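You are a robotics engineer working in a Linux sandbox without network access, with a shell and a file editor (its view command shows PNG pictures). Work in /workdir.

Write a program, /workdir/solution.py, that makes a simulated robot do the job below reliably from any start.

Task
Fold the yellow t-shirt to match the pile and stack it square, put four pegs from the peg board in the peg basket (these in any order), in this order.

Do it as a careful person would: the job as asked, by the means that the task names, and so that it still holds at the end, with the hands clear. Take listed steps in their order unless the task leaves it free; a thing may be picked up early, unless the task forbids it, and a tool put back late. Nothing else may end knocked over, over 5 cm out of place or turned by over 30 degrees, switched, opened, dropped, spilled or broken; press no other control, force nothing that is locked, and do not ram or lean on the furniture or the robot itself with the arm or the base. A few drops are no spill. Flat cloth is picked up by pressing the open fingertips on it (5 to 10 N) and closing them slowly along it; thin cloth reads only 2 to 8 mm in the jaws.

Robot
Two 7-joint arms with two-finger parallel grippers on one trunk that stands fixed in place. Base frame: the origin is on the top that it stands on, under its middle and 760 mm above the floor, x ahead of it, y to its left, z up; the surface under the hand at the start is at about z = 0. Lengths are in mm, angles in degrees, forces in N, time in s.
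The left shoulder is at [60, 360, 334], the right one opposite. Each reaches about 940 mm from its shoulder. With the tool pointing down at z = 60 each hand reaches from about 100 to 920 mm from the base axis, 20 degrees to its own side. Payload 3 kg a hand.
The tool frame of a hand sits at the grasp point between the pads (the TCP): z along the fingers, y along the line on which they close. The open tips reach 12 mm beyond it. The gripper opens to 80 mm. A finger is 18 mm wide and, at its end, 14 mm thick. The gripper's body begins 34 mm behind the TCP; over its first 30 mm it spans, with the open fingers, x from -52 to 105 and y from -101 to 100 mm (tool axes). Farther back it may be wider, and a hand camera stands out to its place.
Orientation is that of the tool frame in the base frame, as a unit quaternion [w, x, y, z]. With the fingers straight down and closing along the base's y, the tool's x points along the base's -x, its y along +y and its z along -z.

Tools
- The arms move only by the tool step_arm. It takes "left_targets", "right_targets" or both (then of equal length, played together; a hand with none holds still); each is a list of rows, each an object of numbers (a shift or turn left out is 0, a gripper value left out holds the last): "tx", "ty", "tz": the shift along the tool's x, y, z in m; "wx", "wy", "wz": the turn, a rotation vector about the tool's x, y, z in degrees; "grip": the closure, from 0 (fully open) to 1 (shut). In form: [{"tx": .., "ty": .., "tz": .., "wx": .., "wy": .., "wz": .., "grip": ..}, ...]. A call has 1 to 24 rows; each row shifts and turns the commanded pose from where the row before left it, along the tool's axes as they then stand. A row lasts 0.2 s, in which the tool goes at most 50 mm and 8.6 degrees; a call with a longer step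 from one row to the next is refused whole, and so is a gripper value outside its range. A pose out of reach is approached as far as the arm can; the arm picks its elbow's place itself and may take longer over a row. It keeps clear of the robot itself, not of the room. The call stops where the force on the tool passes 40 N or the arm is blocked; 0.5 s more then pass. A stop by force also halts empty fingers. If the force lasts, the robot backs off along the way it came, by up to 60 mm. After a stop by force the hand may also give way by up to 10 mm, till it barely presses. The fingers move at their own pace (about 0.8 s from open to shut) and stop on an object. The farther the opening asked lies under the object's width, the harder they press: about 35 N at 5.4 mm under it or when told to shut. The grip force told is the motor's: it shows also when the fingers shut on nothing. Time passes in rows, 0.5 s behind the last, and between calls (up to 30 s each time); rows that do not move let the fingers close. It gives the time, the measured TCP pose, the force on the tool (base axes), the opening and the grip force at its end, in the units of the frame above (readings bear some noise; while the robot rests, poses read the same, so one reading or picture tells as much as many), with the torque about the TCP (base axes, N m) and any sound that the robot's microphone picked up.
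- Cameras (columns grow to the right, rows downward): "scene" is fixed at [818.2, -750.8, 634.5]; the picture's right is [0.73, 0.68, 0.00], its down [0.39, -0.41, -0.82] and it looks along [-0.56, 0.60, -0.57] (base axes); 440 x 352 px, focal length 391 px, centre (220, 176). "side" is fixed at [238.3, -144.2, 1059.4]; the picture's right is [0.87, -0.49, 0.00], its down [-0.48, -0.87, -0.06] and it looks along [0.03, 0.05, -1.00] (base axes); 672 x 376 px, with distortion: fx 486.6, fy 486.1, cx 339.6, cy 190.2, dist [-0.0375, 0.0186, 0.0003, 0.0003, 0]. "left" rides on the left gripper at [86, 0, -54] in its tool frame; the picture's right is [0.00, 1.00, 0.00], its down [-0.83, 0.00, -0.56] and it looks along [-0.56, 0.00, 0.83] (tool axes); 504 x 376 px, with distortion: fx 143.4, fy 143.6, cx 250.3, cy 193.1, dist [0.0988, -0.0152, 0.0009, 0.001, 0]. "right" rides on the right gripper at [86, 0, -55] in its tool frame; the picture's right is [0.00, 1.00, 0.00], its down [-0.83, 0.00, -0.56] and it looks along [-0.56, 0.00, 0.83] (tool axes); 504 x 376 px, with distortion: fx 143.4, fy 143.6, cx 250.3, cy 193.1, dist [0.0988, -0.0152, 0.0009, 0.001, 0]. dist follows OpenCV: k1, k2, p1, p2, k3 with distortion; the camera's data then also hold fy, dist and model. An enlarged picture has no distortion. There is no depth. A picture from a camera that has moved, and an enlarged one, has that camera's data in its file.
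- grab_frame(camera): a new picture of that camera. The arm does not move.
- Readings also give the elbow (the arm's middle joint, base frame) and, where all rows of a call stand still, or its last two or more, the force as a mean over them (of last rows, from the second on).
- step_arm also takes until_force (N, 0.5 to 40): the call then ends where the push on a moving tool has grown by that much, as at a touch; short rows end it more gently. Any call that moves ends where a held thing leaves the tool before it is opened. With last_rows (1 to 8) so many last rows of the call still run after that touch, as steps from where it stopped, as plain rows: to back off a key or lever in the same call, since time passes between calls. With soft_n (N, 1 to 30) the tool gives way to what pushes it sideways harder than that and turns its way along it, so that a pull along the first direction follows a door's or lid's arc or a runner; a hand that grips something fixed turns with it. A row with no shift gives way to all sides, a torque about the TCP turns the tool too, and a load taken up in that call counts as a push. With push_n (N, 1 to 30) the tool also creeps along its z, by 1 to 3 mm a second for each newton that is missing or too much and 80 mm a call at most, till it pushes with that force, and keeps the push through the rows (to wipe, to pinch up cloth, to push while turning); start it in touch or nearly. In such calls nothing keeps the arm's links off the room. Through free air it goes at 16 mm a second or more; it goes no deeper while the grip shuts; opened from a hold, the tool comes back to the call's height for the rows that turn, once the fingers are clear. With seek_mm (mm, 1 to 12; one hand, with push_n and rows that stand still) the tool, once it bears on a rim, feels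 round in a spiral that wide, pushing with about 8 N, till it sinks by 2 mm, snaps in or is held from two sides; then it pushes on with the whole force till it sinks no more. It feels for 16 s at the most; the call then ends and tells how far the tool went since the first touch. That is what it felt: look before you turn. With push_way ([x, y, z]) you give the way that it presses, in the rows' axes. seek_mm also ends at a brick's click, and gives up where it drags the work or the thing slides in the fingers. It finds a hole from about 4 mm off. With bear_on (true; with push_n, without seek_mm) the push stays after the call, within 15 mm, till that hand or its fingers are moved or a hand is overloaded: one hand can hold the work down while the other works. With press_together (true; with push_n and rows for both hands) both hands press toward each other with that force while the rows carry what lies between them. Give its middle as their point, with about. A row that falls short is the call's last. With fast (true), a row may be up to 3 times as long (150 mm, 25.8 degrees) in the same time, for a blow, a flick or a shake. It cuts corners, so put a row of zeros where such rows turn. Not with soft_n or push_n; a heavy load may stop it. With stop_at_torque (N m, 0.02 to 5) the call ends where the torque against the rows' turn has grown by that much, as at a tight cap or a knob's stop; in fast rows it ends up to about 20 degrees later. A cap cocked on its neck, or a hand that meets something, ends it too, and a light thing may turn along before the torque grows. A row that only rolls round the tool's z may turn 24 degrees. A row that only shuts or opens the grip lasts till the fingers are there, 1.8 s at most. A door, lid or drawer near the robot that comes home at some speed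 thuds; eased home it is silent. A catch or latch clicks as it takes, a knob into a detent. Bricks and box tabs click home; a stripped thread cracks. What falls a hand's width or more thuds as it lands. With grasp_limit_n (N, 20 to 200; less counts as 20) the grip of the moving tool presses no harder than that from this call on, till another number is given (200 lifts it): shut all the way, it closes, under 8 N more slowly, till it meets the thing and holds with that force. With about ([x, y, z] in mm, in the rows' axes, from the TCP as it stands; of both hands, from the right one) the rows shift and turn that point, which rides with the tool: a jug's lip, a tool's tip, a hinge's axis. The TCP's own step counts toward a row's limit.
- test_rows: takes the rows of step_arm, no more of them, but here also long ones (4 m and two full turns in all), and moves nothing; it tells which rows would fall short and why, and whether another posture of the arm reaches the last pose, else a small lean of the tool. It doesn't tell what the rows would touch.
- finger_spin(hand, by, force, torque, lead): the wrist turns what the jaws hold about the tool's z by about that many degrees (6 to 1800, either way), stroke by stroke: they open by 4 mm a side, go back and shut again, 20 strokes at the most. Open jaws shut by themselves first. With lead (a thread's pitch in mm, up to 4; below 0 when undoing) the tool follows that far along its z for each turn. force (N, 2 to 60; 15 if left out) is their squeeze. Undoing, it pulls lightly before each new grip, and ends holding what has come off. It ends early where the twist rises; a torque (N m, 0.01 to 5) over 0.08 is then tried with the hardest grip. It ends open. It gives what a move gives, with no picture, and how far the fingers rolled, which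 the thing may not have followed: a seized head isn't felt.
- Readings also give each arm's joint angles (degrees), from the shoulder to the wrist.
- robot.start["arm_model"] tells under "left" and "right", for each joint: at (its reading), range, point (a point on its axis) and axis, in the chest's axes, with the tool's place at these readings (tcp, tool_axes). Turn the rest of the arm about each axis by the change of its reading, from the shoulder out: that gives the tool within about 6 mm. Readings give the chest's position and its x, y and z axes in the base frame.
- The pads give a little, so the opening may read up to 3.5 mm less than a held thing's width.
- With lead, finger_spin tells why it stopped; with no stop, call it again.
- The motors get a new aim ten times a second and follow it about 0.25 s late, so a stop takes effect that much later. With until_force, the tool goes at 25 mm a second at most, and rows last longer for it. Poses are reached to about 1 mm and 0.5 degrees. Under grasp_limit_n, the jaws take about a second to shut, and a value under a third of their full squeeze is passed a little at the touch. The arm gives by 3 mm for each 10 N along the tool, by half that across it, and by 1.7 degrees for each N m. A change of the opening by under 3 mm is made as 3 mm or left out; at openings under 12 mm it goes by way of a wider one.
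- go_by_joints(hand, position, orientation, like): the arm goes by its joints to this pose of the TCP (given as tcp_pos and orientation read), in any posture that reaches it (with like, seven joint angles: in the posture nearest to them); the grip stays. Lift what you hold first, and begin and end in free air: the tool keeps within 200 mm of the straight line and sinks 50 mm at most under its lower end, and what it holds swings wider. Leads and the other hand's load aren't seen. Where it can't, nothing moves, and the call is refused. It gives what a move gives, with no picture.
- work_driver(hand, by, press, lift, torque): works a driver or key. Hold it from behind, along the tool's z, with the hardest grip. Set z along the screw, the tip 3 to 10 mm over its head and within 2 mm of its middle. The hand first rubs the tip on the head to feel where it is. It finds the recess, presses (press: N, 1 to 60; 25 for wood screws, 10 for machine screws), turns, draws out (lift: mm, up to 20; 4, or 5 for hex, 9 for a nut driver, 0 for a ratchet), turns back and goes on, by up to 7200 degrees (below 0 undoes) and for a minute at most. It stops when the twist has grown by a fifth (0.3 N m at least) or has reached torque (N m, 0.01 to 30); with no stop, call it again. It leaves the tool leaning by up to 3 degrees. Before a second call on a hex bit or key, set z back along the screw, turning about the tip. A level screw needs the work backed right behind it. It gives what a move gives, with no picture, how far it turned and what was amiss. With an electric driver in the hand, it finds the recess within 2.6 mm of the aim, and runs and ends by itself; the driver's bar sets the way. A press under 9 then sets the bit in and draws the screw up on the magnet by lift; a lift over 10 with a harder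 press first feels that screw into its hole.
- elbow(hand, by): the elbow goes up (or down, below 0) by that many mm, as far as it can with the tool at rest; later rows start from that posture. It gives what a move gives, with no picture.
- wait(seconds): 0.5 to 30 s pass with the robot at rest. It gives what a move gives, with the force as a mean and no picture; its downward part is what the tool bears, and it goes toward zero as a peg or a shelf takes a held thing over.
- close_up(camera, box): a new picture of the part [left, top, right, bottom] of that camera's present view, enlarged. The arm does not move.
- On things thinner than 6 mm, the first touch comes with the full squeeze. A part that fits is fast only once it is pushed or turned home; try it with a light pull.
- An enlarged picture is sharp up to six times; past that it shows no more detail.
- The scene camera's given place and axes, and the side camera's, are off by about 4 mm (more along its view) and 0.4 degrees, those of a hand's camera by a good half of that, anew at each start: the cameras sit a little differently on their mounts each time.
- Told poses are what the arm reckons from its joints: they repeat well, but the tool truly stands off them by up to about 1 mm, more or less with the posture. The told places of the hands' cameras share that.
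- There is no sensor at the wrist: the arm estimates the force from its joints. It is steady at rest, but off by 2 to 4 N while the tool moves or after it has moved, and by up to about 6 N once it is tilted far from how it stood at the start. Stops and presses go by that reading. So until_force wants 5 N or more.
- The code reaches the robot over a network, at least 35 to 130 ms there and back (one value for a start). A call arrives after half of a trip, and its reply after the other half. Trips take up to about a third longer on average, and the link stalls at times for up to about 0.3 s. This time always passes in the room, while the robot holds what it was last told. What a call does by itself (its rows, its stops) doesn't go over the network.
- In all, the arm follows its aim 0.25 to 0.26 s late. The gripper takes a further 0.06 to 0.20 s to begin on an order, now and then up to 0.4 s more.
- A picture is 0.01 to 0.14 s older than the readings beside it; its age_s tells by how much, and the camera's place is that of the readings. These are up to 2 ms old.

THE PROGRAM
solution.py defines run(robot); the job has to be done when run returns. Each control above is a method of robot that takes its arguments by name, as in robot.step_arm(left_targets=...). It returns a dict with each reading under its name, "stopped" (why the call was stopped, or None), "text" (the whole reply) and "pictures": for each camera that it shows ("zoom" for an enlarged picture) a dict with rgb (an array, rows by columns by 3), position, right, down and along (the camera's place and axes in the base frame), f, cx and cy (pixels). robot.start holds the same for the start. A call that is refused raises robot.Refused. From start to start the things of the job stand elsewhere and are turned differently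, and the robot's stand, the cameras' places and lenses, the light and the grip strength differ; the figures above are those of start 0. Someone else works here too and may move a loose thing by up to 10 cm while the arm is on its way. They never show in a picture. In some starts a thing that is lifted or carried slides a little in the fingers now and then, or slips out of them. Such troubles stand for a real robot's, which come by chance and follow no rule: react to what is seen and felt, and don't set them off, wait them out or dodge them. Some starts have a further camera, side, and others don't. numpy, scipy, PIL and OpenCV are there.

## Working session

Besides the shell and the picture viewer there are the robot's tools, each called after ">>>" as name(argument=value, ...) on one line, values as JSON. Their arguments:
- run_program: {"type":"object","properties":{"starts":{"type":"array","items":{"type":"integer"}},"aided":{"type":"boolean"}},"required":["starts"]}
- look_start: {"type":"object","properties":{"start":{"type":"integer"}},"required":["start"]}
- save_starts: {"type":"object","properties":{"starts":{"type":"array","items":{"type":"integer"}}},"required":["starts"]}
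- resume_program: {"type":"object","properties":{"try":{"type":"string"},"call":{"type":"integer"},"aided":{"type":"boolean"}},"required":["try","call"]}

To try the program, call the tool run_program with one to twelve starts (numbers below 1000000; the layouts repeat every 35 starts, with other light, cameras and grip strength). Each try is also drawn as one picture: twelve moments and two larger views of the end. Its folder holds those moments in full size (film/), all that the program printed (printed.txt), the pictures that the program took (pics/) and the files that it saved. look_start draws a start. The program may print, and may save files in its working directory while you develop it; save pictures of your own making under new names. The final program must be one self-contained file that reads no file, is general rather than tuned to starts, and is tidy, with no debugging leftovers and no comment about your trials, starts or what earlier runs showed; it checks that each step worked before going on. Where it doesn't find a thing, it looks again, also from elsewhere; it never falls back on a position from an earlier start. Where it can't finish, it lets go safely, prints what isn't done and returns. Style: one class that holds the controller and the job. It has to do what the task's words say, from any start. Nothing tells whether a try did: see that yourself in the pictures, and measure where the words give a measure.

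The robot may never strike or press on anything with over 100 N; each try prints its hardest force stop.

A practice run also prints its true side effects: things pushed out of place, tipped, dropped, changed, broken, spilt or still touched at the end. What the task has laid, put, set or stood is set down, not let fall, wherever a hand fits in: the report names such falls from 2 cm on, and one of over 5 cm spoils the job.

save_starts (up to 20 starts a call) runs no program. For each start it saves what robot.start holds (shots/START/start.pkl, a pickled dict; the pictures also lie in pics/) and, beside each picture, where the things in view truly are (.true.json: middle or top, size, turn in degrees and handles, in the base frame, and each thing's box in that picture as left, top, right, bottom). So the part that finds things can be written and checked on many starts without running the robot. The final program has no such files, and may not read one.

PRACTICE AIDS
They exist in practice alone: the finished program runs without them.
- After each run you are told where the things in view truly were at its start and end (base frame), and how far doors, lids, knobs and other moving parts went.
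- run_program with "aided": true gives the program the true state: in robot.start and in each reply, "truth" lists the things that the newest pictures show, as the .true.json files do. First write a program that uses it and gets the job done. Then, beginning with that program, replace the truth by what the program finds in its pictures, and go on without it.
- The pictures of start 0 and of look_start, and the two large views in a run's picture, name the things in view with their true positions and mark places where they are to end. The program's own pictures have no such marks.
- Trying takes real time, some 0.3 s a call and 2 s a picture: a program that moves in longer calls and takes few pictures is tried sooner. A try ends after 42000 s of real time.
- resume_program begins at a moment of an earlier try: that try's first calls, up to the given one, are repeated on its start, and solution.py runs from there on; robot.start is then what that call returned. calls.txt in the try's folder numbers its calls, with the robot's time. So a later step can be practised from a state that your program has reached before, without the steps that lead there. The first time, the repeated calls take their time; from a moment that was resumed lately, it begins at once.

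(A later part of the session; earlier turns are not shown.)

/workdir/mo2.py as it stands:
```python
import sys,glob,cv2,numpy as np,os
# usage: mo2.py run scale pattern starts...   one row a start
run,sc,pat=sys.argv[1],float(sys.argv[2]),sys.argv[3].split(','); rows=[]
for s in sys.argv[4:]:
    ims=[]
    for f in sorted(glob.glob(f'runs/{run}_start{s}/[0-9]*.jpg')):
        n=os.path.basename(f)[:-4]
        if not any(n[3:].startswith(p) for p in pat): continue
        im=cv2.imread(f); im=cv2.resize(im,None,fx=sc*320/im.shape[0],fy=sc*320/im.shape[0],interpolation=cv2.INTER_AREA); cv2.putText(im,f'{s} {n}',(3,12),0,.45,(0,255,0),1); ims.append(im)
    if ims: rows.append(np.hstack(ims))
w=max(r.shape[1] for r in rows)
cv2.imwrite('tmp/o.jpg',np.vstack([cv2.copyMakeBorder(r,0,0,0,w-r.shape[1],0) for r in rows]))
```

```bash
cd /workdir; cat dev/hooks.py; ls runs | tail -30; ls runs/015_start32; cat tmp/t7.py
```

```text
import time, pickle, traceback, sys
CHOICE = {}
def VARY(name, default): return CHOICE.get(name, default)
class Debug:
    t0 = time.time(); k = 0; truth = None; shown = (None, None, None); pic = None
    def saw(s, reply): s.truth = reply.get('truth'); s.pic = reply['pictures']['zoom']
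    def show(s, *a): s.shown = a
    def blame(s):
        e = sys.exc_info(); s.note('TROUBLE', str(e[1]), '>'.join(f.name for f in traceback.extract_tb(e[2])))
    def note(s, *a):
        r = s.reading
        f = lambda v: ' '.join('%.0f' % x for x in v)
        def nice(x):
            if isinstance(x, dict): return {k: nice(v) for k, v in x.items()}
            if isinstance(x, (list, tuple)): return [nice(v) for v in x]
            if isinstance(x, (np.ndarray, float, np.generic)): return np.round(x, 2 if np.max(np.abs(x*1.0)) < 2 else 1).tolist() if not isinstance(x, np.bool_) else bool(x)
            return x
        with open('log.txt', 'a') as o:
            if a[0] == 'step':
                goals = a[-1]; fr = sys._getframe(1)
                while fr.f_code.co_name in ('play', 'go', 'travel', 'repose', 'set_jaws'): fr = fr.f_back
                print('[%4.0f|%5.1f]' % (time.time()-s.t0, r['time_s']), fr.f_code.co_name, *[x for x in a[1:-1] if x != {'fast': True} and x != {}], *['%s %s (%s) F %s w%.1f g%.0f j%d/%d' % (h[0].upper(), f(r[h+'_tcp_pos']), f(np.array(goals[h])-r[h+'_tcp_pos']), f(r[h+'_ft_force']), r[h+'_gripper_width'], r[h+'_grip_force'], *r[h+'_joint angles'][1:3]) for h in goals], file=o)
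                std = tuple(k+':' for k in r)
                extra = [l for l in r['text'].split('\n') if l.strip() and not l.startswith(std) and not l.startswith(('chest', 'truth', 'stops so far'))]
                if extra or r['stopped']: print('      ', r['stopped'], str(extra)[:400], file=o)
                with open('joints.txt', 'a') as j: print(r['time_s'], r['left_joint angles'], r['right_joint angles'], file=j)
            else: print('   ', *[nice(x) for x in a], file=o)
    def thing(s, name):
        for t in s.truth or []:
            if t['name'].startswith(name) and 'centre' in t: return {k: v for k, v in t.items() if k not in ('name', 'box')}
    def nearest_peg(s, p):
        T = [t for t in s.truth or [] if t['name'] == 'peg' and 'centre' in t]
        if T: t = min(T, key=lambda t: norm(p-t['centre'][:2])); return t['centre'], t['yaw']
    def keep(s, name, pic=None, image=None, mask=None, marks=(), **more):
        if pic is None and image is None: pic, image, mask = s.shown
        pic = pic or s.pic
        s.k += 1; name = '%02d_%s' % (s.k, name)
        pickle.dump(dict(pic=pic, truth=s.truth, mask=None if mask is None else np.packbits(mask), marks=marks, time=s.reading['time_s'], edge=s.edge, things=None if s.things is None else np.packbits(s.things), state=(s.newer, s.hem_lays, s.turned, s.shunned, s.mid), basket=s.basket, pose=dict(s.pose), **more), open(name+'.pkl', 'wb'))
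        t = s.thing('yellow'); s.note('keep', name, *([t['own_corners'], t['neck'], t['lies_open'], t['top_z']] if t and 'peg' not in name and 'close' not in name and 'rech' not in name else []))
        if image is None:
            cv2.imwrite(name+'.jpg', pic['rgb'][:, :, ::-1]); return
        im = np.ascontiguousarray(np.clip(image, 0, 255).astype(np.uint8)[:, :, ::-1])
        px = lambda p: tuple(int(round(v)) for v in (np.array(p[:2])-ORIGIN)/CELL)
        if mask is not None: cv2.drawContours(im, cv2.findContours(mask.astype(np.uint8), 0, 1)[0], -1, (255, 0, 255), 1)
        if t:
            for p, c in zip(t['own_corners']+[t['neck']], [(0,0,255),(0,0,255),(0,255,0),(0,255,0),(255,255,255)]): cv2.circle(im, px(p), 3, c, -1)
        for i, p in enumerate(marks): cv2.drawMarker(im, px(p), (255, 0, 0), i % 2, 12, 2)
        ys = GRID[mask][:, 1] if mask is not None and mask.any() else np.zeros(1)
        top = int(np.clip((1200-600-ys.mean())/2-160, 0, 280))
        cv2.imwrite(name+'.jpg', im[::-1][top:top+320, 50:360])
    def zoom(s, name, c, r=260):
        if DRY: return
        pic = s.robot.start['pictures']['scene']; P = np.array(c, float)+r*np.array([[x, y, z*.8] for x in (-1, 1) for y in (-.7, .7) for z in (-1, 1)]); uv = project(pic, P)
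        h, w = pic['rgb'].shape[:2]; lo = np.clip(np.nanmin(uv, 0), 1, [w-50, h-50]); hi = np.clip(np.nanmax(uv, 0), lo+40, [w-1, h-1])
        try: s.saw(s.robot.close_up(camera='scene', box=[int(v) for v in (*lo, *hi)])); s.keep(name, s.pic)
        except s.robot.Refused as e: s.note(str(e))
    def spy(s, name, pile):
        if DRY: return
        if name == 'over': s.keep(name+'L', s.photo('left', [at(pile+[x, y], z) for x in (-200, 200) for y in (-150, 150) for z in (0, 300)]))
        s.zoom(name, [*pile, 250 if name == 'over' else 90], 270 if name == 'over' else 150)
    def peek(s, name, hands, wanted):
        if DRY or not wanted: return
        r = s.robot.grab_frame(camera='left'); s.truth = r.get('truth'); s.keep(name+'L', r['pictures']['left'])
        if name == 'mid': s.zoom(name, [*s.span()[0], 90], 220)
    def portrait(s, pile, way):
        s.note('TRUE', s.thing('yellow'), s.thing('folded blue'))
        if DRY: return
        try:
            s.clear(left=dict(pos=at(pile+[120, -190], 170), yaw=-125, lean=(0, 0), gap=70)); s.keep('oblique', s.photo('left', [at(pile+[x, y], z) for x in (-130, 130) for y in (-130, 130) for z in (0, 90)]))
            s.clear(left=dict(pos=np.array([420, 480, 520]), yaw=-90)); s.zoom('final', [*pile, 60], 140)
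        except RuntimeError: s.blame()
DRY = False
013_start24
013_start26
013_start27
013_start33
013_start8
013_start9
014_start1
014_start15
014_start18
014_start2
014_start24
014_start25
014_start26
014_start28
014_start3
014_start30
014_start34
014_start9
015_start1
015_start15
015_start18
015_start2
015_start24
015_start25
015_start28
015_start3
015_start30
015_start32
015_start34
015_start9
01_survey.jpg
01_survey.pkl
02_spread.jpg
02_spread.pkl
03_hem.jpg
03_hem.pkl
04_flip.jpg
04_flip.pkl
05_flip.jpg
05_flip.pkl
06_strip.jpg
06_strip.pkl
07_midL.jpg
07_midL.pkl
08_mid.jpg
08_mid.pkl
09_pile.jpg
09_pile.pkl
10_packet.jpg
10_packet.pkl
11_hang.jpg
11_hang.pkl
12_heldL.jpg
12_heldL.pkl
13_over.jpg
13_over.pkl
14_down.jpg
14_down.pkl
15_stack.jpg
15_stack.pkl
16_oblique.jpg
16_oblique.pkl
17_final.jpg
17_final.pkl
18_pegs.jpg
18_pegs.pkl
19_close.jpg
19_close.pkl
20_recheck.jpg
20_recheck.pkl
21_pegs.jpg
21_pegs.pkl
22_close.jpg
22_close.pkl
23_recheck.jpg
23_recheck.pkl
24_pegs.jpg
24_pegs.pkl
25_close.jpg
25_close.pkl
26_recheck.jpg
26_recheck.pkl
27_pegs.jpg
27_pegs.pkl
28_close.jpg
28_close.pkl
29_close.jpg
29_close.pkl
30_recheck.jpg
30_recheck.pkl
31_pegs.jpg
31_pegs.pkl
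calls.txt
film
film.png
joints.txt
log.txt
pics
printed.txt
solution.py
import sys,glob,pickle,re,ast,json,numpy as np,cv2
exec(open('/workdir/src/a_geo.py').read())
run=sys.argv[1]
def M(d): return np.unpackbits(d['mask'])[:X.size].reshape(X.shape)>0
for s in sys.argv[2:]:
    fs=sorted(glob.glob(f'runs/{run}_start{s}/*_tuck.pkl')+glob.glob(f'runs/{run}_start{s}/*_flip.pkl')+glob.glob(f'runs/{run}_start{s}/*_strip.pkl'))
    if not fs: continue
    log=open(f'runs/{run}_start{s}/log.txt').read().split('_flip ')[0]
    sh=ast.literal_eval(re.findall(r"look red .*?(\{'hem.*?\})",log)[-1]); hem,way=np.array(sh['hem']),sh['way']
    print('==',s,{k:sh[k] for k in ('way','length','width','skew')})
    for f in fs:
        d=pickle.load(open(f,'rb')); m=M(d); t=[t for t in d['truth'] if t['name'].startswith('yellow')][0]
        W=np.arange(-280,281,2.); V=[15,100,200,300,350,385]
        w=window(m,hem,way,np.array(V,float),W)
        F=lambda p:((np.array(p[:2])-hem)@axes(way).T).round().astype(int).tolist()
        print(' ',f[-12:-4],'L',[int(W[r].max()) if r.any() else 0 for r in w],'R',[int(W[r].min()) if r.any() else 0 for r in w],'neck',F(t['neck']),'corn',[F(p) for p in t['own_corners']],'marks',[F(p) for p in d['marks']])
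```

```bash
cd /workdir; python3 mo2.py 015 0.8 strip,packet,stack,oblique 32 15 24 30; python3 -c "
import cv2; print(cv2.imread('/workdir/tmp/o.jpg').shape)"
```

```text
(1024, 1087, 3)
```

View /workdir/tmp/o.jpg

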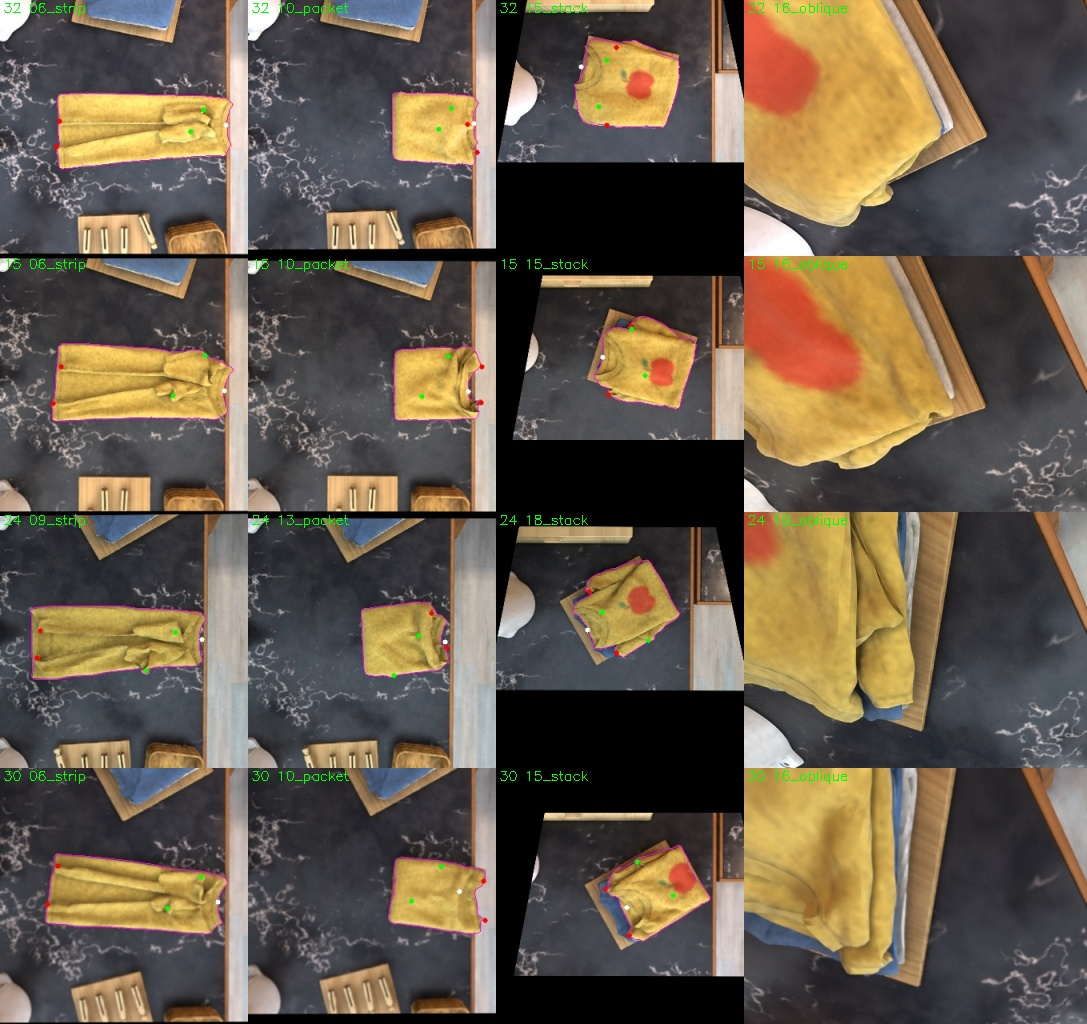

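```bash
cd /workdir; python3 tmp/t7.py 015 1 3 15 18 24 28 30 32 34 2; for s in 1 15 24 28 30 32 2; do echo == $s; grep -E "variant|shape|stack|TRUE|keep .*(packet|strip)" runs/015_start$s/log.txt | cut -c1-420; done
```

```text
== 1 {'way': -6.6, 'length': 427.4, 'width': 324.0, 'skew': 6}
  /04_flip L [158, 160, 158, 178, 196, 180] R [-166, -164, -166, -218, -204, -162] neck [425, -2] corn [[4, -164], [11, 155], [379, 164], [314, -221]] marks [[364, 185], [30, 152]]
  /05_flip L [100, 94, 84, 76, 70, 68] R [-144, -150, -156, -220, -190, -140] neck [423, -2] corn [[-6, -145], [7, 32], [367, 17], [305, -218]] marks [[308, -204], [15, -138]]
  06_strip L [86, 84, 80, 72, 68, 66] R [-106, -100, -94, -88, -86, -84] neck [420, -5] corn [[-8, -66], [1, 19], [362, 15], [313, -36]] marks []
== 3 {'way': -10.4, 'length': 430.3, 'width': 324.0, 'skew': 4}
  /04_flip L [158, 162, 162, 190, 210, 194] R [-160, -162, -164, -216, -192, -162] neck [427, 3] corn [[14, -157], [11, 153], [373, 183], [307, -189]] marks [[365, 196], [27, 150]]
  /05_flip L [90, 88, 84, 80, 78, 76] R [-150, -154, -156, -212, -186, -146] neck [424, 7] corn [[9, -146], [9, 18], [363, -16], [307, -189]] marks [[303, -198], [29, -143]]
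  06_strip L [76, 80, 78, 76, 76, 78] R [-110, -104, -90, -84, -84, -82] neck [423, 8] corn [[2, -57], [5, 7], [361, -18], [299, -32]] marks []
== 15 {'way': -3.8, 'length': 430.3, 'width': 316.0, 'skew': 10}
  /04_flip L [152, 156, 156, 172, 192, 182] R [-156, -160, -164, -222, -196, -162] neck [421, 0] corn [[1, -153], [14, 153], [379, 151], [302, -204]] marks [[366, 182], [36, 149]]
  /05_flip L [96, 96, 94, 88, 96, 76] R [-144, -150, -156, -218, -188, -152] neck [423, 0] corn [[0, -143], [13, 39], [371, 84], [301, -203]] marks [[299, -205], [20, -137]]
  06_strip L [90, 92, 92, 88, 96, 78] R [-106, -96, -84, -80, -76, -74] neck [423, -1] corn [[-3, -61], [11, 30], [368, 84], [295, -22]] marks []
== 18 {'way': -9.3, 'length': 423.2, 'width': 306.0, 'skew': 12}
  /04_flip L [146, 148, 150, 190, 194, 150] R [-142, -156, -162, -200, -194, -160] neck [419, -3] corn [[19, -121], [9, 144], [356, 193], [318, -167]] marks [[328, 186], [24, 138]]
  /05_flip L [100, 110, 108, 104, 102, 98] R [-142, -152, -158, -198, -190, -152] neck [419, -3] corn [[19, -121], [12, 66], [338, 46], [318, -167]] marks [[345, -176], [26, -133]]
  /06_flip L [92, 102, 106, 102, 102, 98] R [-100, -112, -100, -88, -86, -90] neck [419, -2] corn [[18, -78], [10, 55], [335, 43], [339, -51]] marks [[49, -113]]
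  07_strip L [80, 94, 100, 100, 102, 98] R [-108, -108, -102, -88, -86, -88] neck [418, -1] corn [[15, -63], [7, 42], [333, 44], [338, -51]] marks []
== 24 {'way': 0.9, 'length': 428.9, 'width': 324.0, 'skew': 6}
  /07_flip L [144, 160, 160, 184, 202, 164] R [-160, -164, -164, -180, -160, -140] neck [427, -5] corn [[12, -160], [29, 141], [372, 171], [285, -184]] marks [[357, 190], [42, 153]]
  /08_flip L [98, 94, 88, 76, 72, 70] R [-144, -150, -154, -176, -154, -128] neck [426, -3] corn [[7, -143], [26, 36], [362, 15], [279, -183]] marks [[298, -161], [19, -133]]
  09_strip L [80, 82, 82, 72, 68, 66] R [-100, -94, -82, -76, -74, -72] neck [424, -6] corn [[11, -45], [21, 21], [359, 13], [283, -83]] marks []
== 28 {'way': -8.9, 'length': 434.2, 'width': 322.0, 'skew': 12}
  /05_flip L [156, 158, 156, 178, 190, 180] R [-164, -164, -170, -234, -240, -160] neck [433, -6] corn [[12, -159], [16, 137], [348, 141], [344, -247]] marks [[362, 177], [32, 149]]
  /06_flip L [112, 112, 106, 94, 92, 88] R [-150, -152, -160, -232, -220, -144] neck [431, -5] corn [[3, -145], [10, 46], [351, -2], [337, -244]] marks [[327, -230], [18, -138]]
  07_strip L [100, 102, 98, 92, 92, 88] R [-90, -84, -86, -72, -78, -72] neck [427, -5] corn [[6, -43], [6, 32], [345, 3], [340, 0]] marks []
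== 30 {'way': -6.9, 'length': 429.5, 'width': 322.0, 'skew': 6}
  /04_flip L [154, 158, 160, 174, 194, 186] R [-160, -160, -166, -216, -192, -164] neck [421, 1] corn [[15, -162], [9, 154], [378, 157], [300, -191]] marks [[366, 185], [29, 146]]
  /05_flip L [88, 88, 84, 74, 74, 72] R [-146, -148, -156, -214, -176, -142] neck [417, 2] corn [[2, -147], [10, 55], [369, 59], [291, -190]] marks [[296, -201], [23, -139]]
  06_strip L [72, 78, 78, 72, 74, 72] R [-102, -98, -90, -86, -84, -80] neck [415, 3] corn [[-8, -56], [5, 45], [365, 59], [291, -29]] marks []
== 32 {'way': 1.03, 'length': 430.7, 'width': 326.0, 'skew': 4}
  /04_flip L [164, 162, 160, 176, 192, 188] R [-162, -164, -166, -216, -214, -174] neck [421, 1] corn [[-1, -156], [7, 161], [376, 162], [333, -192]] marks [[368, 187], [28, 155]]
  /05_flip L [98, 94, 86, 80, 78, 74] R [-152, -156, -160, -212, -210, -168] neck [423, 1] corn [[0, -148], [8, 31], [371, 42], [332, -190]] marks [[333, -200], [24, -143]]
  06_strip L [86, 86, 82, 78, 76, 74] R [-100, -94, -86, -78, -76, -74] neck [422, 1] corn [[-3, -45], [4, 18], [367, 40], [333, -12]] marks []
== 34 {'way': -0.91, 'length': 430.9, 'width': 322.0, 'skew': 8}
  /04_flip L [158, 158, 158, 200, 206, 186] R [-160, -162, -164, -210, -196, -168] neck [422, 1] corn [[8, -158], [7, 159], [355, 174], [302, -206]] marks [[358, 193], [33, 154]]
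  /05_flip L [170, 170, 166, 204, 208, 176] R [-144, -150, -154, -204, -180, -140] neck [419, 3] corn [[-4, -142], [11, 174], [352, 175], [294, -204]] marks [[353, 193], [33, 166]]
  /06_flip L [96, 92, 86, 76, 76, 74] R [-134, -142, -148, -200, -174, -126] neck [417, 2] corn [[-10, -129], [13, 12], [359, 17], [287, -202]] marks [[300, -185], [14, -122]]
  07_strip L [80, 80, 80, 74, 74, 72] R [-104, -94, -84, -74, -74, -74] neck [414, 2] corn [[-8, -66], [9, -5], [355, 17], [300, -55]] marks []
== 2 {'way': -6.8, 'length': 430.4, 'width': 316.0, 'skew': 6}
  /05_flip L [146, 158, 158, 176, 194, 164] R [-156, -160, -162, -230, -228, -172] neck [429, 2] corn [[18, -149], [20, 137], [362, 148], [335, -241]] marks [[358, 180], [44, 148]]
  /06_flip L [98, 102, 104, 98, 92, 94] R [-144, -144, -156, -232, -204, -142] neck [426, 3] corn [[8, -136], [29, 47], [359, 4], [323, -238]] marks [[317, -228], [29, -138]]
  07_strip L [88, 96, 100, 96, 90, 94] R [-104, -96, -86, -78, -76, -70] neck [422, 1] corn [[-1, -48], [25, 36], [358, 5], [323, 4]] marks []
== 1
    variant 1 {'once': True, 'attempts': 1, 'looks': 6, 'size': 50, 'out': 45}
    shape [386.1, -44.1] -10.1 [422.8, 178.3] out 19.1
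    keep 06_strip [[168.0, -75.0, 18.0], [187.0, 9.0, 16.0], [545.0, -37.0, 12.0], [490.0, -82.0, 23.0]] [600.0, -63.0, 4.0] 0.5 43.0
    shape [492.8, -66.3] -12.6 [201.6, 182.7] out 7.3
    keep 10_packet [[586.0, -164.0, 10.0], [606.0, -66.0, 2.0], [530.0, -31.0, 9.0], [490.0, -75.0, 17.0]] [587.0, -57.0, 2.0] 0.26 45.0
    keep 15_stack [[367.0, 175.0, 61.0], [329.0, 338.0, 58.0], [373.0, 350.0, 81.0], [406.0, 299.0, 67.0]] [333.0, 320.0, 54.0] 0.27 96.0
    stack [34.5, -2.8] -9.5 [190.3, 198.5] edges 69.0 out 27.2 red 2888.0 [49.4, 24.1]
    TRUE {'centre': [433.0, 320.0, 66.0], 'corners': [[316.0, 385.0, 60.0], [367.0, 175.0, 61.0], [537.0, 256.0, 70.0], [511.0, 415.0, 70.0]], 'top_z': 96.0, 'own_corners': [[367.0, 175.0, 61.0], [329.0, 338.0, 58.0], [373.0, 350.0, 81.0], [406.0, 299.0, 67.0]], 'lies_open': 0.27, 'neck': [333.0, 320.0, 54.0]} {'centre': [394.0, 300.0, 41.0], 'size': [189.0, 229.0, 21.0], 'yaw': 105.0, 'tilt': 0, 'foot_top_z': [31.0,
== 15
    variant 15 {'hd': 26, 'pd': 26, 'pg': 36, 'once': True, 'attempts': 1, 'looks': 6, 'size': 50, 'out': 45}
    shape [407.9, -17.6] -0.25 [426.5, 180.2] out 12.7
    keep 06_strip [[191.0, -67.0, 10.0], [211.0, 23.0, 20.0], [571.0, 53.0, 17.0], [491.0, -48.0, 29.0]] [620.0, -35.0, 2.0] 0.51 43.0
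    shape [526.4, -17.0] 1.25 [204.3, 180.4] out 4.6
    keep 10_packet [[642.0, -65.0, 26.0], [643.0, 26.0, 4.0], [561.0, 51.0, 10.0], [494.0, -49.0, 19.0]] [610.0, -36.0, 2.0] 0.25 45.0
    keep 15_stack [[341.0, 253.0, 27.0], [395.0, 423.0, 61.0], [398.0, 416.0, 64.0], [432.0, 299.0, 59.0]] [326.0, 346.0, 53.0] 0.3 89.0
    stack [8.6, -0.9] 4.5 [217.0, 191.9] edges 20.0 out 16.0 red 2912.0 [44.2, -13.5]
    TRUE {'centre': [445.0, 325.0, 65.0], 'corners': [[313.0, 277.0, 57.0], [506.0, 213.0, 60.0], [551.0, 385.0, 75.0], [321.0, 400.0, 48.0]], 'top_z': 89.0, 'own_corners': [[341.0, 253.0, 27.0], [395.0, 423.0, 61.0], [398.0, 416.0, 64.0], [432.0, 299.0, 59.0]], 'lies_open': 0.3, 'neck': [326.0, 346.0, 53.0]} {'centre': [426.0, 332.0, 41.0], 'size': [189.0, 229.0, 21.0], 'yaw': 73.0, 'tilt': 0, 'foot_top_z': [31.0, 5
== 24
    variant 24 {'pd': 10, 'pg': 54, 'once': True, 'attempts': 1, 'looks': 6, 'size': 50, 'out': 45}
    shape [346.4, -8.4] 5.4 [422.0, 170.1] out 13.1
    keep 09_strip [[151.0, -55.0, 19.0], [160.0, 11.0, 6.0], [498.0, 8.0, 11.0], [423.0, -89.0, 39.0]] [563.0, -10.0, 3.0] 0.47 40.0
    shape [446.1, -5.3] 5.4 [202.4, 173.5] out 5.2
    keep 13_packet [[555.0, -26.0, 19.0], [518.0, 59.0, 28.0], [486.0, 5.0, 9.0], [425.0, -97.0, 29.0]] [551.0, -13.0, 3.0] 0.25 51.0
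    keep 18_stack [[360.0, 246.0, 69.0], [293.0, 399.0, 65.0], [325.0, 349.0, 72.0], [441.0, 278.0, 68.0]] [289.0, 304.0, 53.0] 0.29 94.0
    stack [21.4, 5.1] -0.5 [214.1, 189.5] edges 27.2 out 12.4 red 2980.0 [41.3, -3.2]
    TRUE {'centre': [398.0, 362.0, 66.0], 'corners': [[254.0, 364.0, 58.0], [382.0, 228.0, 53.0], [517.0, 345.0, 80.0], [437.0, 477.0, 82.0]], 'top_z': 94.0, 'own_corners': [[360.0, 246.0, 69.0], [293.0, 399.0, 65.0], [325.0, 349.0, 72.0], [441.0, 278.0, 68.0]], 'lies_open': 0.29, 'neck': [289.0, 304.0, 53.0]} {'centre': [369.0, 343.0, 41.0], 'size': [189.0, 229.0, 21.0], 'yaw': 121.0, 'tilt': 0, 'foot_top_z': [31.0,
== 28
    variant 28 {'hd': 26, 'pd': 22, 'pg': 60, 'pu': 74, 'once': True, 'attempts': 1, 'looks': 6, 'size': 50, 'out': 45}
    shape [388.2, -44.6] -10.9 [431.2, 178.3] out 17.1
    keep 07_strip [[179.0, -63.0, 27.0], [191.0, 11.0, 17.0], [521.0, -70.0, 16.0], [516.0, -72.0, 37.0]] [601.0, -91.0, 2.0] 0.51 40.0
    shape [509.4, -68.6] -11.9 [211.5, 181.3] out 8.7
    keep 11_packet [[618.0, -158.0, 8.0], [624.0, -71.0, 7.0], [515.0, -65.0, 15.0], [514.0, -66.0, 32.0]] [594.0, -85.0, 2.0] 0.27 45.0
    keep 16_stack [[338.0, 216.0, 53.0], [339.0, 336.0, 77.0], [402.0, 279.0, 67.0], [410.0, 279.0, 57.0]] [334.0, 266.0, 61.0] 0.25 95.0
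    stack [33.9, -4.7] 3.5 [183.3, 173.9] edges 59.8 out 15.3 red 2600.0 [67.2, -20.4]
    TRUE {'centre': [438.0, 266.0, 65.0], 'corners': [[331.0, 197.0, 75.0], [510.0, 165.0, 57.0], [540.0, 337.0, 57.0], [366.0, 371.0, 62.0]], 'top_z': 95.0, 'own_corners': [[338.0, 216.0, 53.0], [339.0, 336.0, 77.0], [402.0, 279.0, 67.0], [410.0, 279.0, 57.0]], 'lies_open': 0.25, 'neck': [334.0, 266.0, 61.0]} {'centre': [392.0, 283.0, 41.0], 'size': [189.0, 229.0, 21.0], 'yaw': 77.0, 'tilt': 0, 'foot_top_z': [31.0, 
== 30
    variant 30 {'hd': 12, 'hg': 50, 'once': True, 'attempts': 1, 'looks': 6, 'size': 50, 'out': 45}
    shape [394.5, -67.2] -5.9 [427.9, 167.4] out 8.2
    keep 06_strip [[178.0, -89.0, 19.0], [203.0, 9.0, 20.0], [562.0, -20.0, 18.0], [478.0, -98.0, 15.0]] [605.0, -82.0, 6.0] 0.48 41.0
    shape [530.0, -81.6] -8.4 [220.9, 168.9] out 3.6
    keep 10_packet [[652.0, -144.0, -2.0], [649.0, -46.0, 2.0], [542.0, -10.0, 14.0], [467.0, -95.0, 14.0]] [587.0, -72.0, 6.0] 0.26 42.0
    keep 15_stack [[393.0, 180.0, 74.0], [333.0, 296.0, 72.0], [412.0, 365.0, 81.0], [502.0, 279.0, 65.0]] [386.0, 250.0, 57.0] 0.26 90.0
    stack [36.1, 1.4] 1.5 [201.9, 175.2] edges 49.5 out 12.5 red 3168.0 [70.1, -4.6]
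    TRUE {'centre': [471.0, 300.0, 65.0], 'corners': [[338.0, 319.0, 55.0], [406.0, 167.0, 64.0], [588.0, 268.0, 72.0], [516.0, 405.0, 70.0]], 'top_z': 90.0, 'own_corners': [[393.0, 180.0, 74.0], [333.0, 296.0, 72.0], [412.0, 365.0, 81.0], [502.0, 279.0, 65.0]], 'lies_open': 0.26, 'neck': [386.0, 250.0, 57.0]} {'centre': [428.0, 273.0, 41.0], 'size': [189.0, 229.0, 21.0], 'yaw': 120.0, 'tilt': 0, 'foot_top_z': [31.0,
== 32
    variant 32 {'pd': 26, 'pg': 36, 'once': True, 'attempts': 1, 'looks': 6, 'size': 50, 'out': 45}
    shape [414.7, 43.8] -0.97 [426.9, 171.4] out 19.5
    keep 06_strip [[201.0, -2.0, 15.0], [207.0, 62.0, 20.0], [569.0, 90.0, 14.0], [536.0, 37.0, 21.0]] [625.0, 52.0, 6.0] 0.48 44.0
    shape [523.8, 40.4] -1.47 [207.9, 174.3] out 4.3
    keep 10_packet [[631.0, -20.0, 21.0], [607.0, 50.0, 4.0], [568.0, 90.0, 12.0], [537.0, 38.0, 19.0]] [625.0, 52.0, 6.0] 0.25 48.0
    keep 15_stack [[335.0, 286.0, 24.0], [359.0, 479.0, 58.0], [337.0, 449.0, 54.0], [315.0, 332.0, 62.0]] [272.0, 432.0, 42.0] 0.33 93.0
    stack [1.87, 0.41] 2.5 [232.5, 200.0] edges 13.4 out 12.7 red 3196.0 [30.8, 4.8]
    TRUE {'centre': [390.0, 383.0, 65.0], 'corners': [[269.0, 287.0, 35.0], [478.0, 289.0, 67.0], [512.0, 448.0, 55.0], [283.0, 498.0, 47.0]], 'top_z': 93.0, 'own_corners': [[335.0, 286.0, 24.0], [359.0, 479.0, 58.0], [337.0, 449.0, 54.0], [315.0, 332.0, 62.0]], 'lies_open': 0.33, 'neck': [272.0, 432.0, 42.0]} {'centre': [382.0, 387.0, 41.0], 'size': [189.0, 229.0, 21.0], 'yaw': 79.0, 'tilt': 0, 'foot_top_z': [31.0, 
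== 2
    variant 2 {'hd': 12, 'hg': 50, 'pd': 10, 'pg': 54, 'once': True, 'attempts': 1, 'looks': 6, 'size': 50, 'out': 45}
    shape [384.6, -9.5] -1.81 [427.4, 185.5] out 9.2
    keep 07_strip [[173.0, -38.0, 13.0], [209.0, 43.0, 10.0], [536.0, -28.0, 11.0], [501.0, -25.0, 34.0]] [599.0, -39.0, 2.0] 0.52 41.0
    shape [506.8, -16.5] -0.81 [209.1, 186.8] out 15.3
    keep 11_packet [[635.0, -59.0, 15.0], [608.0, 34.0, 17.0], [521.0, -35.0, 5.0], [498.0, -29.0, 25.0]] [581.0, -46.0, 2.0] 0.28 42.0
    keep 16_stack [[296.0, 210.0, 59.0], [342.0, 405.0, 30.0], [354.0, 296.0, 68.0], [394.0, 279.0, 56.0]] [317.0, 258.0, 59.0] 0.31 88.0
    stack [18.4, 2.6] 4.0 [198.5, 218.1] edges 39.0 out 19.5 red 2956.0 [64.4, -24.4]
    TRUE {'centre': [418.0, 301.0, 63.0], 'corners': [[353.0, 429.0, 44.0], [295.0, 199.0, 56.0], [512.0, 218.0, 75.0], [509.0, 388.0, 65.0]], 'top_z': 88.0, 'own_corners': [[296.0, 210.0, 59.0], [342.0, 405.0, 30.0], [354.0, 296.0, 68.0], [394.0, 279.0, 56.0]], 'lies_open': 0.31, 'neck': [317.0, 258.0, 59.0]} {'centre': [391.0, 307.0, 41.0], 'size': [189.0, 229.0, 21.0], 'yaw': 89.0, 'tilt': 0, 'foot_top_z': [31.0, 
```

```bash
cd /workdir; python3 mo2.py 015 0.75 hang,heldL,over,down,final 32 28 30 1; python3 -c "
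import cv2; print(cv2.imread('/workdir/tmp/o.jpg').shape)"; grep -A14 "keep .*packet" runs/015_start28/log.txt | cut -c1-260 | head -40
```

```text
(960, 1522, 3)
    keep 11_packet [[618.0, -158.0, 8.0], [624.0, -71.0, 7.0], [515.0, -65.0, 15.0], [514.0, -66.0, 32.0]] [594.0, -85.0, 2.0] 0.27 45.0
    spots {'left': [[442.3, 21.1], -101.9], 'right': [[417.7, -124.9], 78.1]}
[2858|160.9] pinch 8 L 441 22 139 (1 -1 1) F -1 1 0 w60.1 g0 j17/44 R 416 -124 142 (2 -1 -2) F -2 1 -0 w59.8 g0 j0/21
[2873|162.3] pinch 4 L 442 20 37 (0 1 -1) F -0 1 1 w60.1 g0 j32/30 R 418 -125 36 (-0 -0 -0) F -0 -0 -0 w59.8 g0 j20/11
[2998|165.9] pinch {'push_n': 7} 5 L 443 19 22 (-0 1 15) F 1 1 6 w8.1 g18 j34/28 R 418 -124 22 (-0 -0 14) F -0 2 7 w8.8 g29 j23/9
[3088|168.4] lift_packet 9 L 512 4 304 (-0 0 4) F 1 0 -0 w7.9 g18 j9/49 R 489 -138 304 (-2 -1 3) F -2 0 0 w8.5 g29 j-9/20
    keep 12_hang [[518.0, -148.0, 108.0], [514.0, -38.0, 99.0], [499.0, -72.0, 192.0], [523.0, -72.0, 195.0]] [492.0, -95.0, 115.0] 0.09 319.0
    keep 13_heldL [[518.0, -147.0, 108.0], [511.0, -38.0, 99.0], [498.0, -72.0, 192.0], [522.0, -72.0, 194.0]] [491.0, -95.0, 115.0] 0.09 319.0
    lean 5 0.0 low 32.0
[3223|173.4] lay_on_pile 16 L 286 383 295 (0 0 1) F -1 2 0 w7.9 g18 j81/135 R 254 241 297 (2 2 -1) F -2 1 0 w8.4 g29 j20/40
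    keep 14_over [[273.0, 236.0, 99.0], [277.0, 347.0, 88.0], [263.0, 308.0, 183.0], [286.0, 305.0, 186.0]] [250.0, 284.0, 108.0] 0.08 312.0
[3337|176.9] lay_on_pile 14 L 507 333 84 (0 1 -0) F -2 0 0 w7.9 g18 j57/75 R 475 195 84 (1 -2 -0) F -4 1 4 w8.8 g29 j46/24
    keep 15_down [[338.0, 217.0, 53.0], [339.0, 336.0, 79.0], [401.0, 280.0, 67.0], [410.0, 279.0, 57.0]] [334.0, 266.0, 65.0] 0.21 100.0
[3391|178.4] lay_on_pile 1 L 507 333 84 (0 -0 -0) F -1 -0 -0 w22.1 g0 j57/75 R 475 195 84 (-0 0 0) F -3 0 1 w21.8 g0 j46/25
[3429|180.0] lay_on_pile 5 L 445 349 282 (0 -1 -0) F 0 -1 -0 w22.1 g0 j60/116 R 412 208 280 (2 -1 2) F -0 1 -2 w21.8 g0 j26/31
```

View /workdir/tmp/o.jpg

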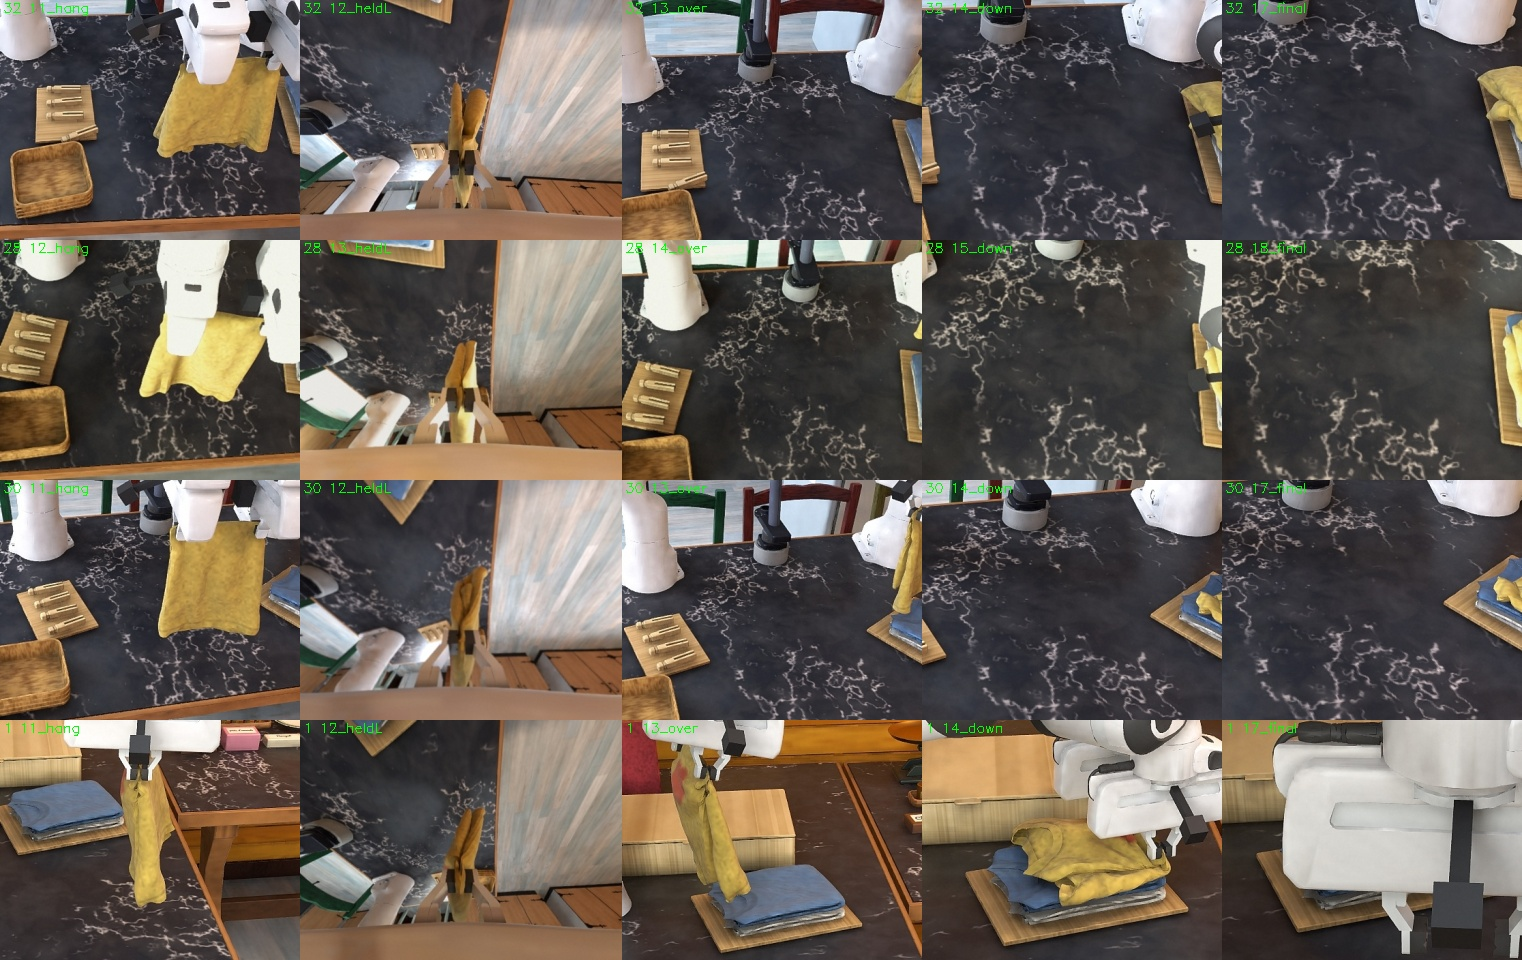

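```bash
cd /workdir; grep -n -A16 "keep .*_strip" runs/015_start18/log.txt | cut -c1-250; t=$(grep -A2 "keep .*_strip" runs/015_start18/log.txt | tail -1 | sed 's/.*|\s*\([0-9.]*\)\].*/\1/'); awk -v t=$t '$1>t-8 && $1<t+16' runs/015_start18/joints.txt; echo; for s in 1 15 24 28 30 32 2; do grep -E "turn_over|pinch \{'push" runs/015_start$s/log.txt | tail -6 | head -3 | cut -c1-170; done
```

```text
71:    keep 07_strip [[199.0, -58.0, 9.0], [208.0, 47.0, 26.0], [530.0, -4.0, 38.0], [520.0, -99.0, 10.0]] [607.0, -62.0, 2.0] 0.55 41.0
72-    spots {'left': [[210.0, 58.3], -95.8], 'right': [[194.7, -74.8], 84.2]}
73-[2452|125.1] pinch 9 L 210 60 141 (-0 -2 -1) F -2 -2 2 w50.4 g0 j-13/25 R 236 -75 139 (0 0 1) F 2 -2 2 w50.0 g0 j-31/74
74-[2463|129.1] pinch joints right R 236 -75 140 (-0 -0 0) F 1 3 4 w50.0 g0 j-15/-38
75-[2482|130.9] pinch 4 L 211 58 26 (-1 0 0) F -1 -3 2 w50.4 g0 j16/3 R 195 -76 26 (-0 2 0) F 2 -1 4 w50.0 g0 j15/-7
76-[2621|135.3] pinch {'push_n': 7} 5 L 211 58 19 (0 0 7) F 2 -1 8 w3.1 g22 j17/0 R 195 -76 17 (-0 0 9) F 2 0 5 w0.0 g16 j18/-1
77-    MISSED ['right']
78-[2663|136.7] pinch 1 R 195 -76 16 (0 -0 0) F 0 -1 6 w57.4 g0 j18/-2
79-[2724|139.1] pinch {'push_n': 7} 5 R 196 -76 16 (-1 -0 0) F 2 1 6 w2.1 g21 j18/-3
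80-[2800|142.2] turn_over 10 L 400 39 190 (-0 -1 0) F -2 -2 2 w3.1 g21 j0/21 R 387 -97 189 (-1 2 2) F 1 -0 1 w1.8 g21 j-14/-60
81-    keep 08_midL [[408.0, -109.0, 167.0], [399.0, 30.0, 182.0], [518.0, 0.0, 38.0], [516.0, -94.0, 11.0]] [600.0, -51.0, 2.0] 0.33 187.0
82-    keep 09_mid [[408.0, -109.0, 167.0], [399.0, 30.0, 182.0], [518.0, 0.0, 38.0], [516.0, -94.0, 11.0]] [600.0, -51.0, 2.0] 0.33 187.0
83-[2923|147.4] turn_over 10 L 566 20 116 (23 -1 -66) F -0 -1 2 w3.1 g21 j-51/-118 R 558 -114 112 (18 -1 -62) F 1 -0 1 w1.8 g21 j32/-47
84-    TROUBLE an arm fell short of its goal fold_shirt>fold_in_half>turn_over>go>play
85-[3016|151.2] recover 12 L 459 15 71 (1 -0 -1) F -1 -2 3 w3.1 g20 j-49/-118 R 460 -119 70 (-0 0 0) F -1 -1 3 w1.8 g21 j24/-41
86-[3046|152.4] recover 1 L 460 16 70 (-0 -0 1) F -2 -2 3 w36.0 g0 j-49/-118 R 461 -119 70 (-0 -0 -0) F -1 0 3 w36.0 g0 j24/-41
87-    END
117.8 [36.9, 31.3, 30.7, 146.8, 16.3, -11.2, -144.2] [-34.6, -41.2, 24.9, 151.8, 17.5, 68.0, -102.2]
118.8 [36.9, 31.3, 30.7, 146.8, 16.4, -11.2, -144.2] [-34.6, -41.2, 24.9, 151.8, 17.5, 68.0, -102.2]
119.8 [29.9, 29.4, 34.5, 152.2, 13.4, -13.3, -144.3] [-34.6, -41.2, 24.9, 151.8, 17.5, 68.0, -102.2]
122.3 [31.9, 4.0, 29.9, 78.5, -9.6, 111.2, -30.4] [-34.4, -41.8, 24.9, 152.3, 17.6, 67.6, -102.1]
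125.1 [41.5, -13.9, 25.4, 167.2, 13.0, 26.5, -41.2] [-4.0, -31.8, 74.5, 163.7, 53.4, 39.3, -62.3]
129.1 [41.7, -13.9, 25.2, 167.2, 13.3, 26.5, -41.6] [91.1, -15.4, -38.6, 167.3, -21.4, 26.2, -11.3]
130.9 [52.0, 16.2, 3.2, 162.3, -32.9, 1.7, -7.8] [85.4, 15.9, -7.2, 163.1, 55.0, 2.3, -60.6]
135.3 [54.7, 17.9, 0.4, 161.7, -33.9, 0.3, -6.7] [80.3, 18.4, -1.6, 161.5, 59.5, 0.5, -65.0]
136.7 [54.7, 17.9, 0.4, 161.7, -33.9, 0.3, -6.7] [81.3, 18.5, -2.5, 161.6, 58.7, 0.6, -64.1]
139.1 [54.7, 17.9, 0.4, 161.7, -33.9, 0.3, -6.7] [81.9, 18.5, -3.2, 161.6, 58.0, 0.8, -63.5]

[2093|112.3] pinch {'push_n': 7} 5 L 205 56 16 (-0 0 10) F 2 -1 6 w4.5 g33 j18/0 R 181 -75 18 (0 0 8) F -0 1 8 w3.2 g33 j17/2
[2180|115.3] turn_over 10 L 392 23 186 (0 -1 4) F -0 -1 -1 w4.5 g32 j0/-10 R 369 -109 189 (0 0 1) F -0 2 0 w3.2 g33 j-18/-56
[2371|121.0] turn_over 10 L 579 -13 50 (1 1 1) F 1 0 -0 w4.5 g33 j54/47 R 558 -143 50 (-1 1 -0) F -0 -1 1 w3.2 g33 j30/-22
[2088|113.0] pinch {'push_n': 7} 5 L 230 51 17 (-1 -0 9) F 2 -0 7 w4.0 g6 j19/5 R 217 -83 17 (-1 -1 9) F -1 -2 7 w3.3 g23 j19/11
[2225|117.9] turn_over 10 L 409 49 178 (-0 1 2) F -2 1 0 w2.9 g23 j1/32 R 407 -85 189 (1 1 2) F 0 1 -1 w3.3 g23 j-6/49
[2338|121.5] turn_over 10 L 585 48 50 (1 1 1) F -1 -1 0 w2.9 g23 j38/19 R 600 -84 50 (-1 -0 -0) F 1 0 -0 w3.3 g23 j40/29
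[3266|171.4] pinch {'push_n': 7} 5 L 151 39 19 (-0 0 6) F -1 1 6 w2.0 g30 j19/10 R 154 -95 18 (-1 0 7) F 1 -1 6 w2.0 g30 j15/5
[3325|174.2] turn_over 10 L 334 58 182 (-1 -2 2) F -2 -0 -1 w1.8 g30 j-10/38 R 345 -76 189 (0 -0 2) F -0 0 0 w2.0 g30 j-13/-42
[3401|177.7] turn_over 10 L 514 74 51 (1 -0 -1) F -1 -0 1 w1.8 g30 j34/35 R 537 -57 49 (1 -1 1) F 1 -1 -1 w2.0 g30 j36/-30
[2475|142.3] pinch {'push_n': 7} 5 L 211 57 16 (-0 0 10) F 1 -0 7 w4.3 g29 j18/1 R 192 -75 18 (-0 -0 8) F -3 2 7 w7.6 g5 j17/-6
[2628|147.2] turn_over 11 L 404 19 192 (0 1 3) F -1 0 1 w4.2 g29 j1/-11 R 379 -110 187 (0 -0 3) F -2 1 -1 w5.8 g19 j-10/22
[2748|151.5] turn_over 10 L 596 -17 50 (1 -0 -0) F 1 -0 -1 w4.2 g29 j42/11 R 566 -147 50 (0 0 0) F -2 -0 -0 w5.8 g19 j29/10
[2117|108.5] pinch {'push_n': 7} 5 L 207 18 16 (-0 0 9) F -0 1 7 w4.5 g42 j19/1 R 186 -113 17 (-1 0 10) F 1 1 6 w3.8 g42 j16/-1
[2212|111.5] turn_over 11 L 403 -2 194 (0 0 2) F -1 2 0 w4.5 g42 j3/-2 R 390 -135 200 (0 1 2) F -1 0 -1 w3.8 g42 j-13/21
[2329|114.7] turn_over 10 L 601 -24 50 (-1 2 -0) F -2 4 2 w4.5 g42 j44/16 R 594 -154 50 (-0 -1 0) F -1 0 0 w3.8 g42 j32/10
[1809|104.0] pinch {'push_n': 7} 5 L 216 114 20 (-1 0 6) F 1 0 5 w1.8 g25 j16/-11 R 214 -20 18 (0 -0 8) F -2 1 5 w2.3 g25 j19/1
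[1895|107.8] turn_over 11 L 411 110 192 (1 1 2) F -0 -0 0 w1.8 g25 j-6/23 R 410 -24 194 (-0 0 1) F -2 -0 2 w2.3 g25 j1/-3
[2036|113.2] turn_over 10 L 607 107 49 (1 0 1) F -0 0 0 w1.8 g25 j-55/-125 R 605 -26 50 (1 -1 0) F 1 0 1 w2.3 g25 j39/-6
[2856|155.9] pinch {'push_n': 7} 5 L 192 63 19 (0 0 6) F 1 2 6 w3.5 g26 j18/3 R 179 -71 16 (-0 0 9) F 0 -1 7 w3.5 g26 j18/2
[2937|158.9] turn_over 11 L 388 58 193 (-1 -1 1) F -0 2 -1 w3.5 g25 j-5/33 R 383 -76 199 (-0 -1 2) F -1 0 0 w3.4 g26 j-11/-50
[3079|164.3] turn_over 10 L 582 50 50 (0 1 0) F 0 1 1 w3.5 g25 j-58/-122 R 587 -82 49 (-1 -1 1) F -1 0 0 w3.4 g26 j41/-35
```

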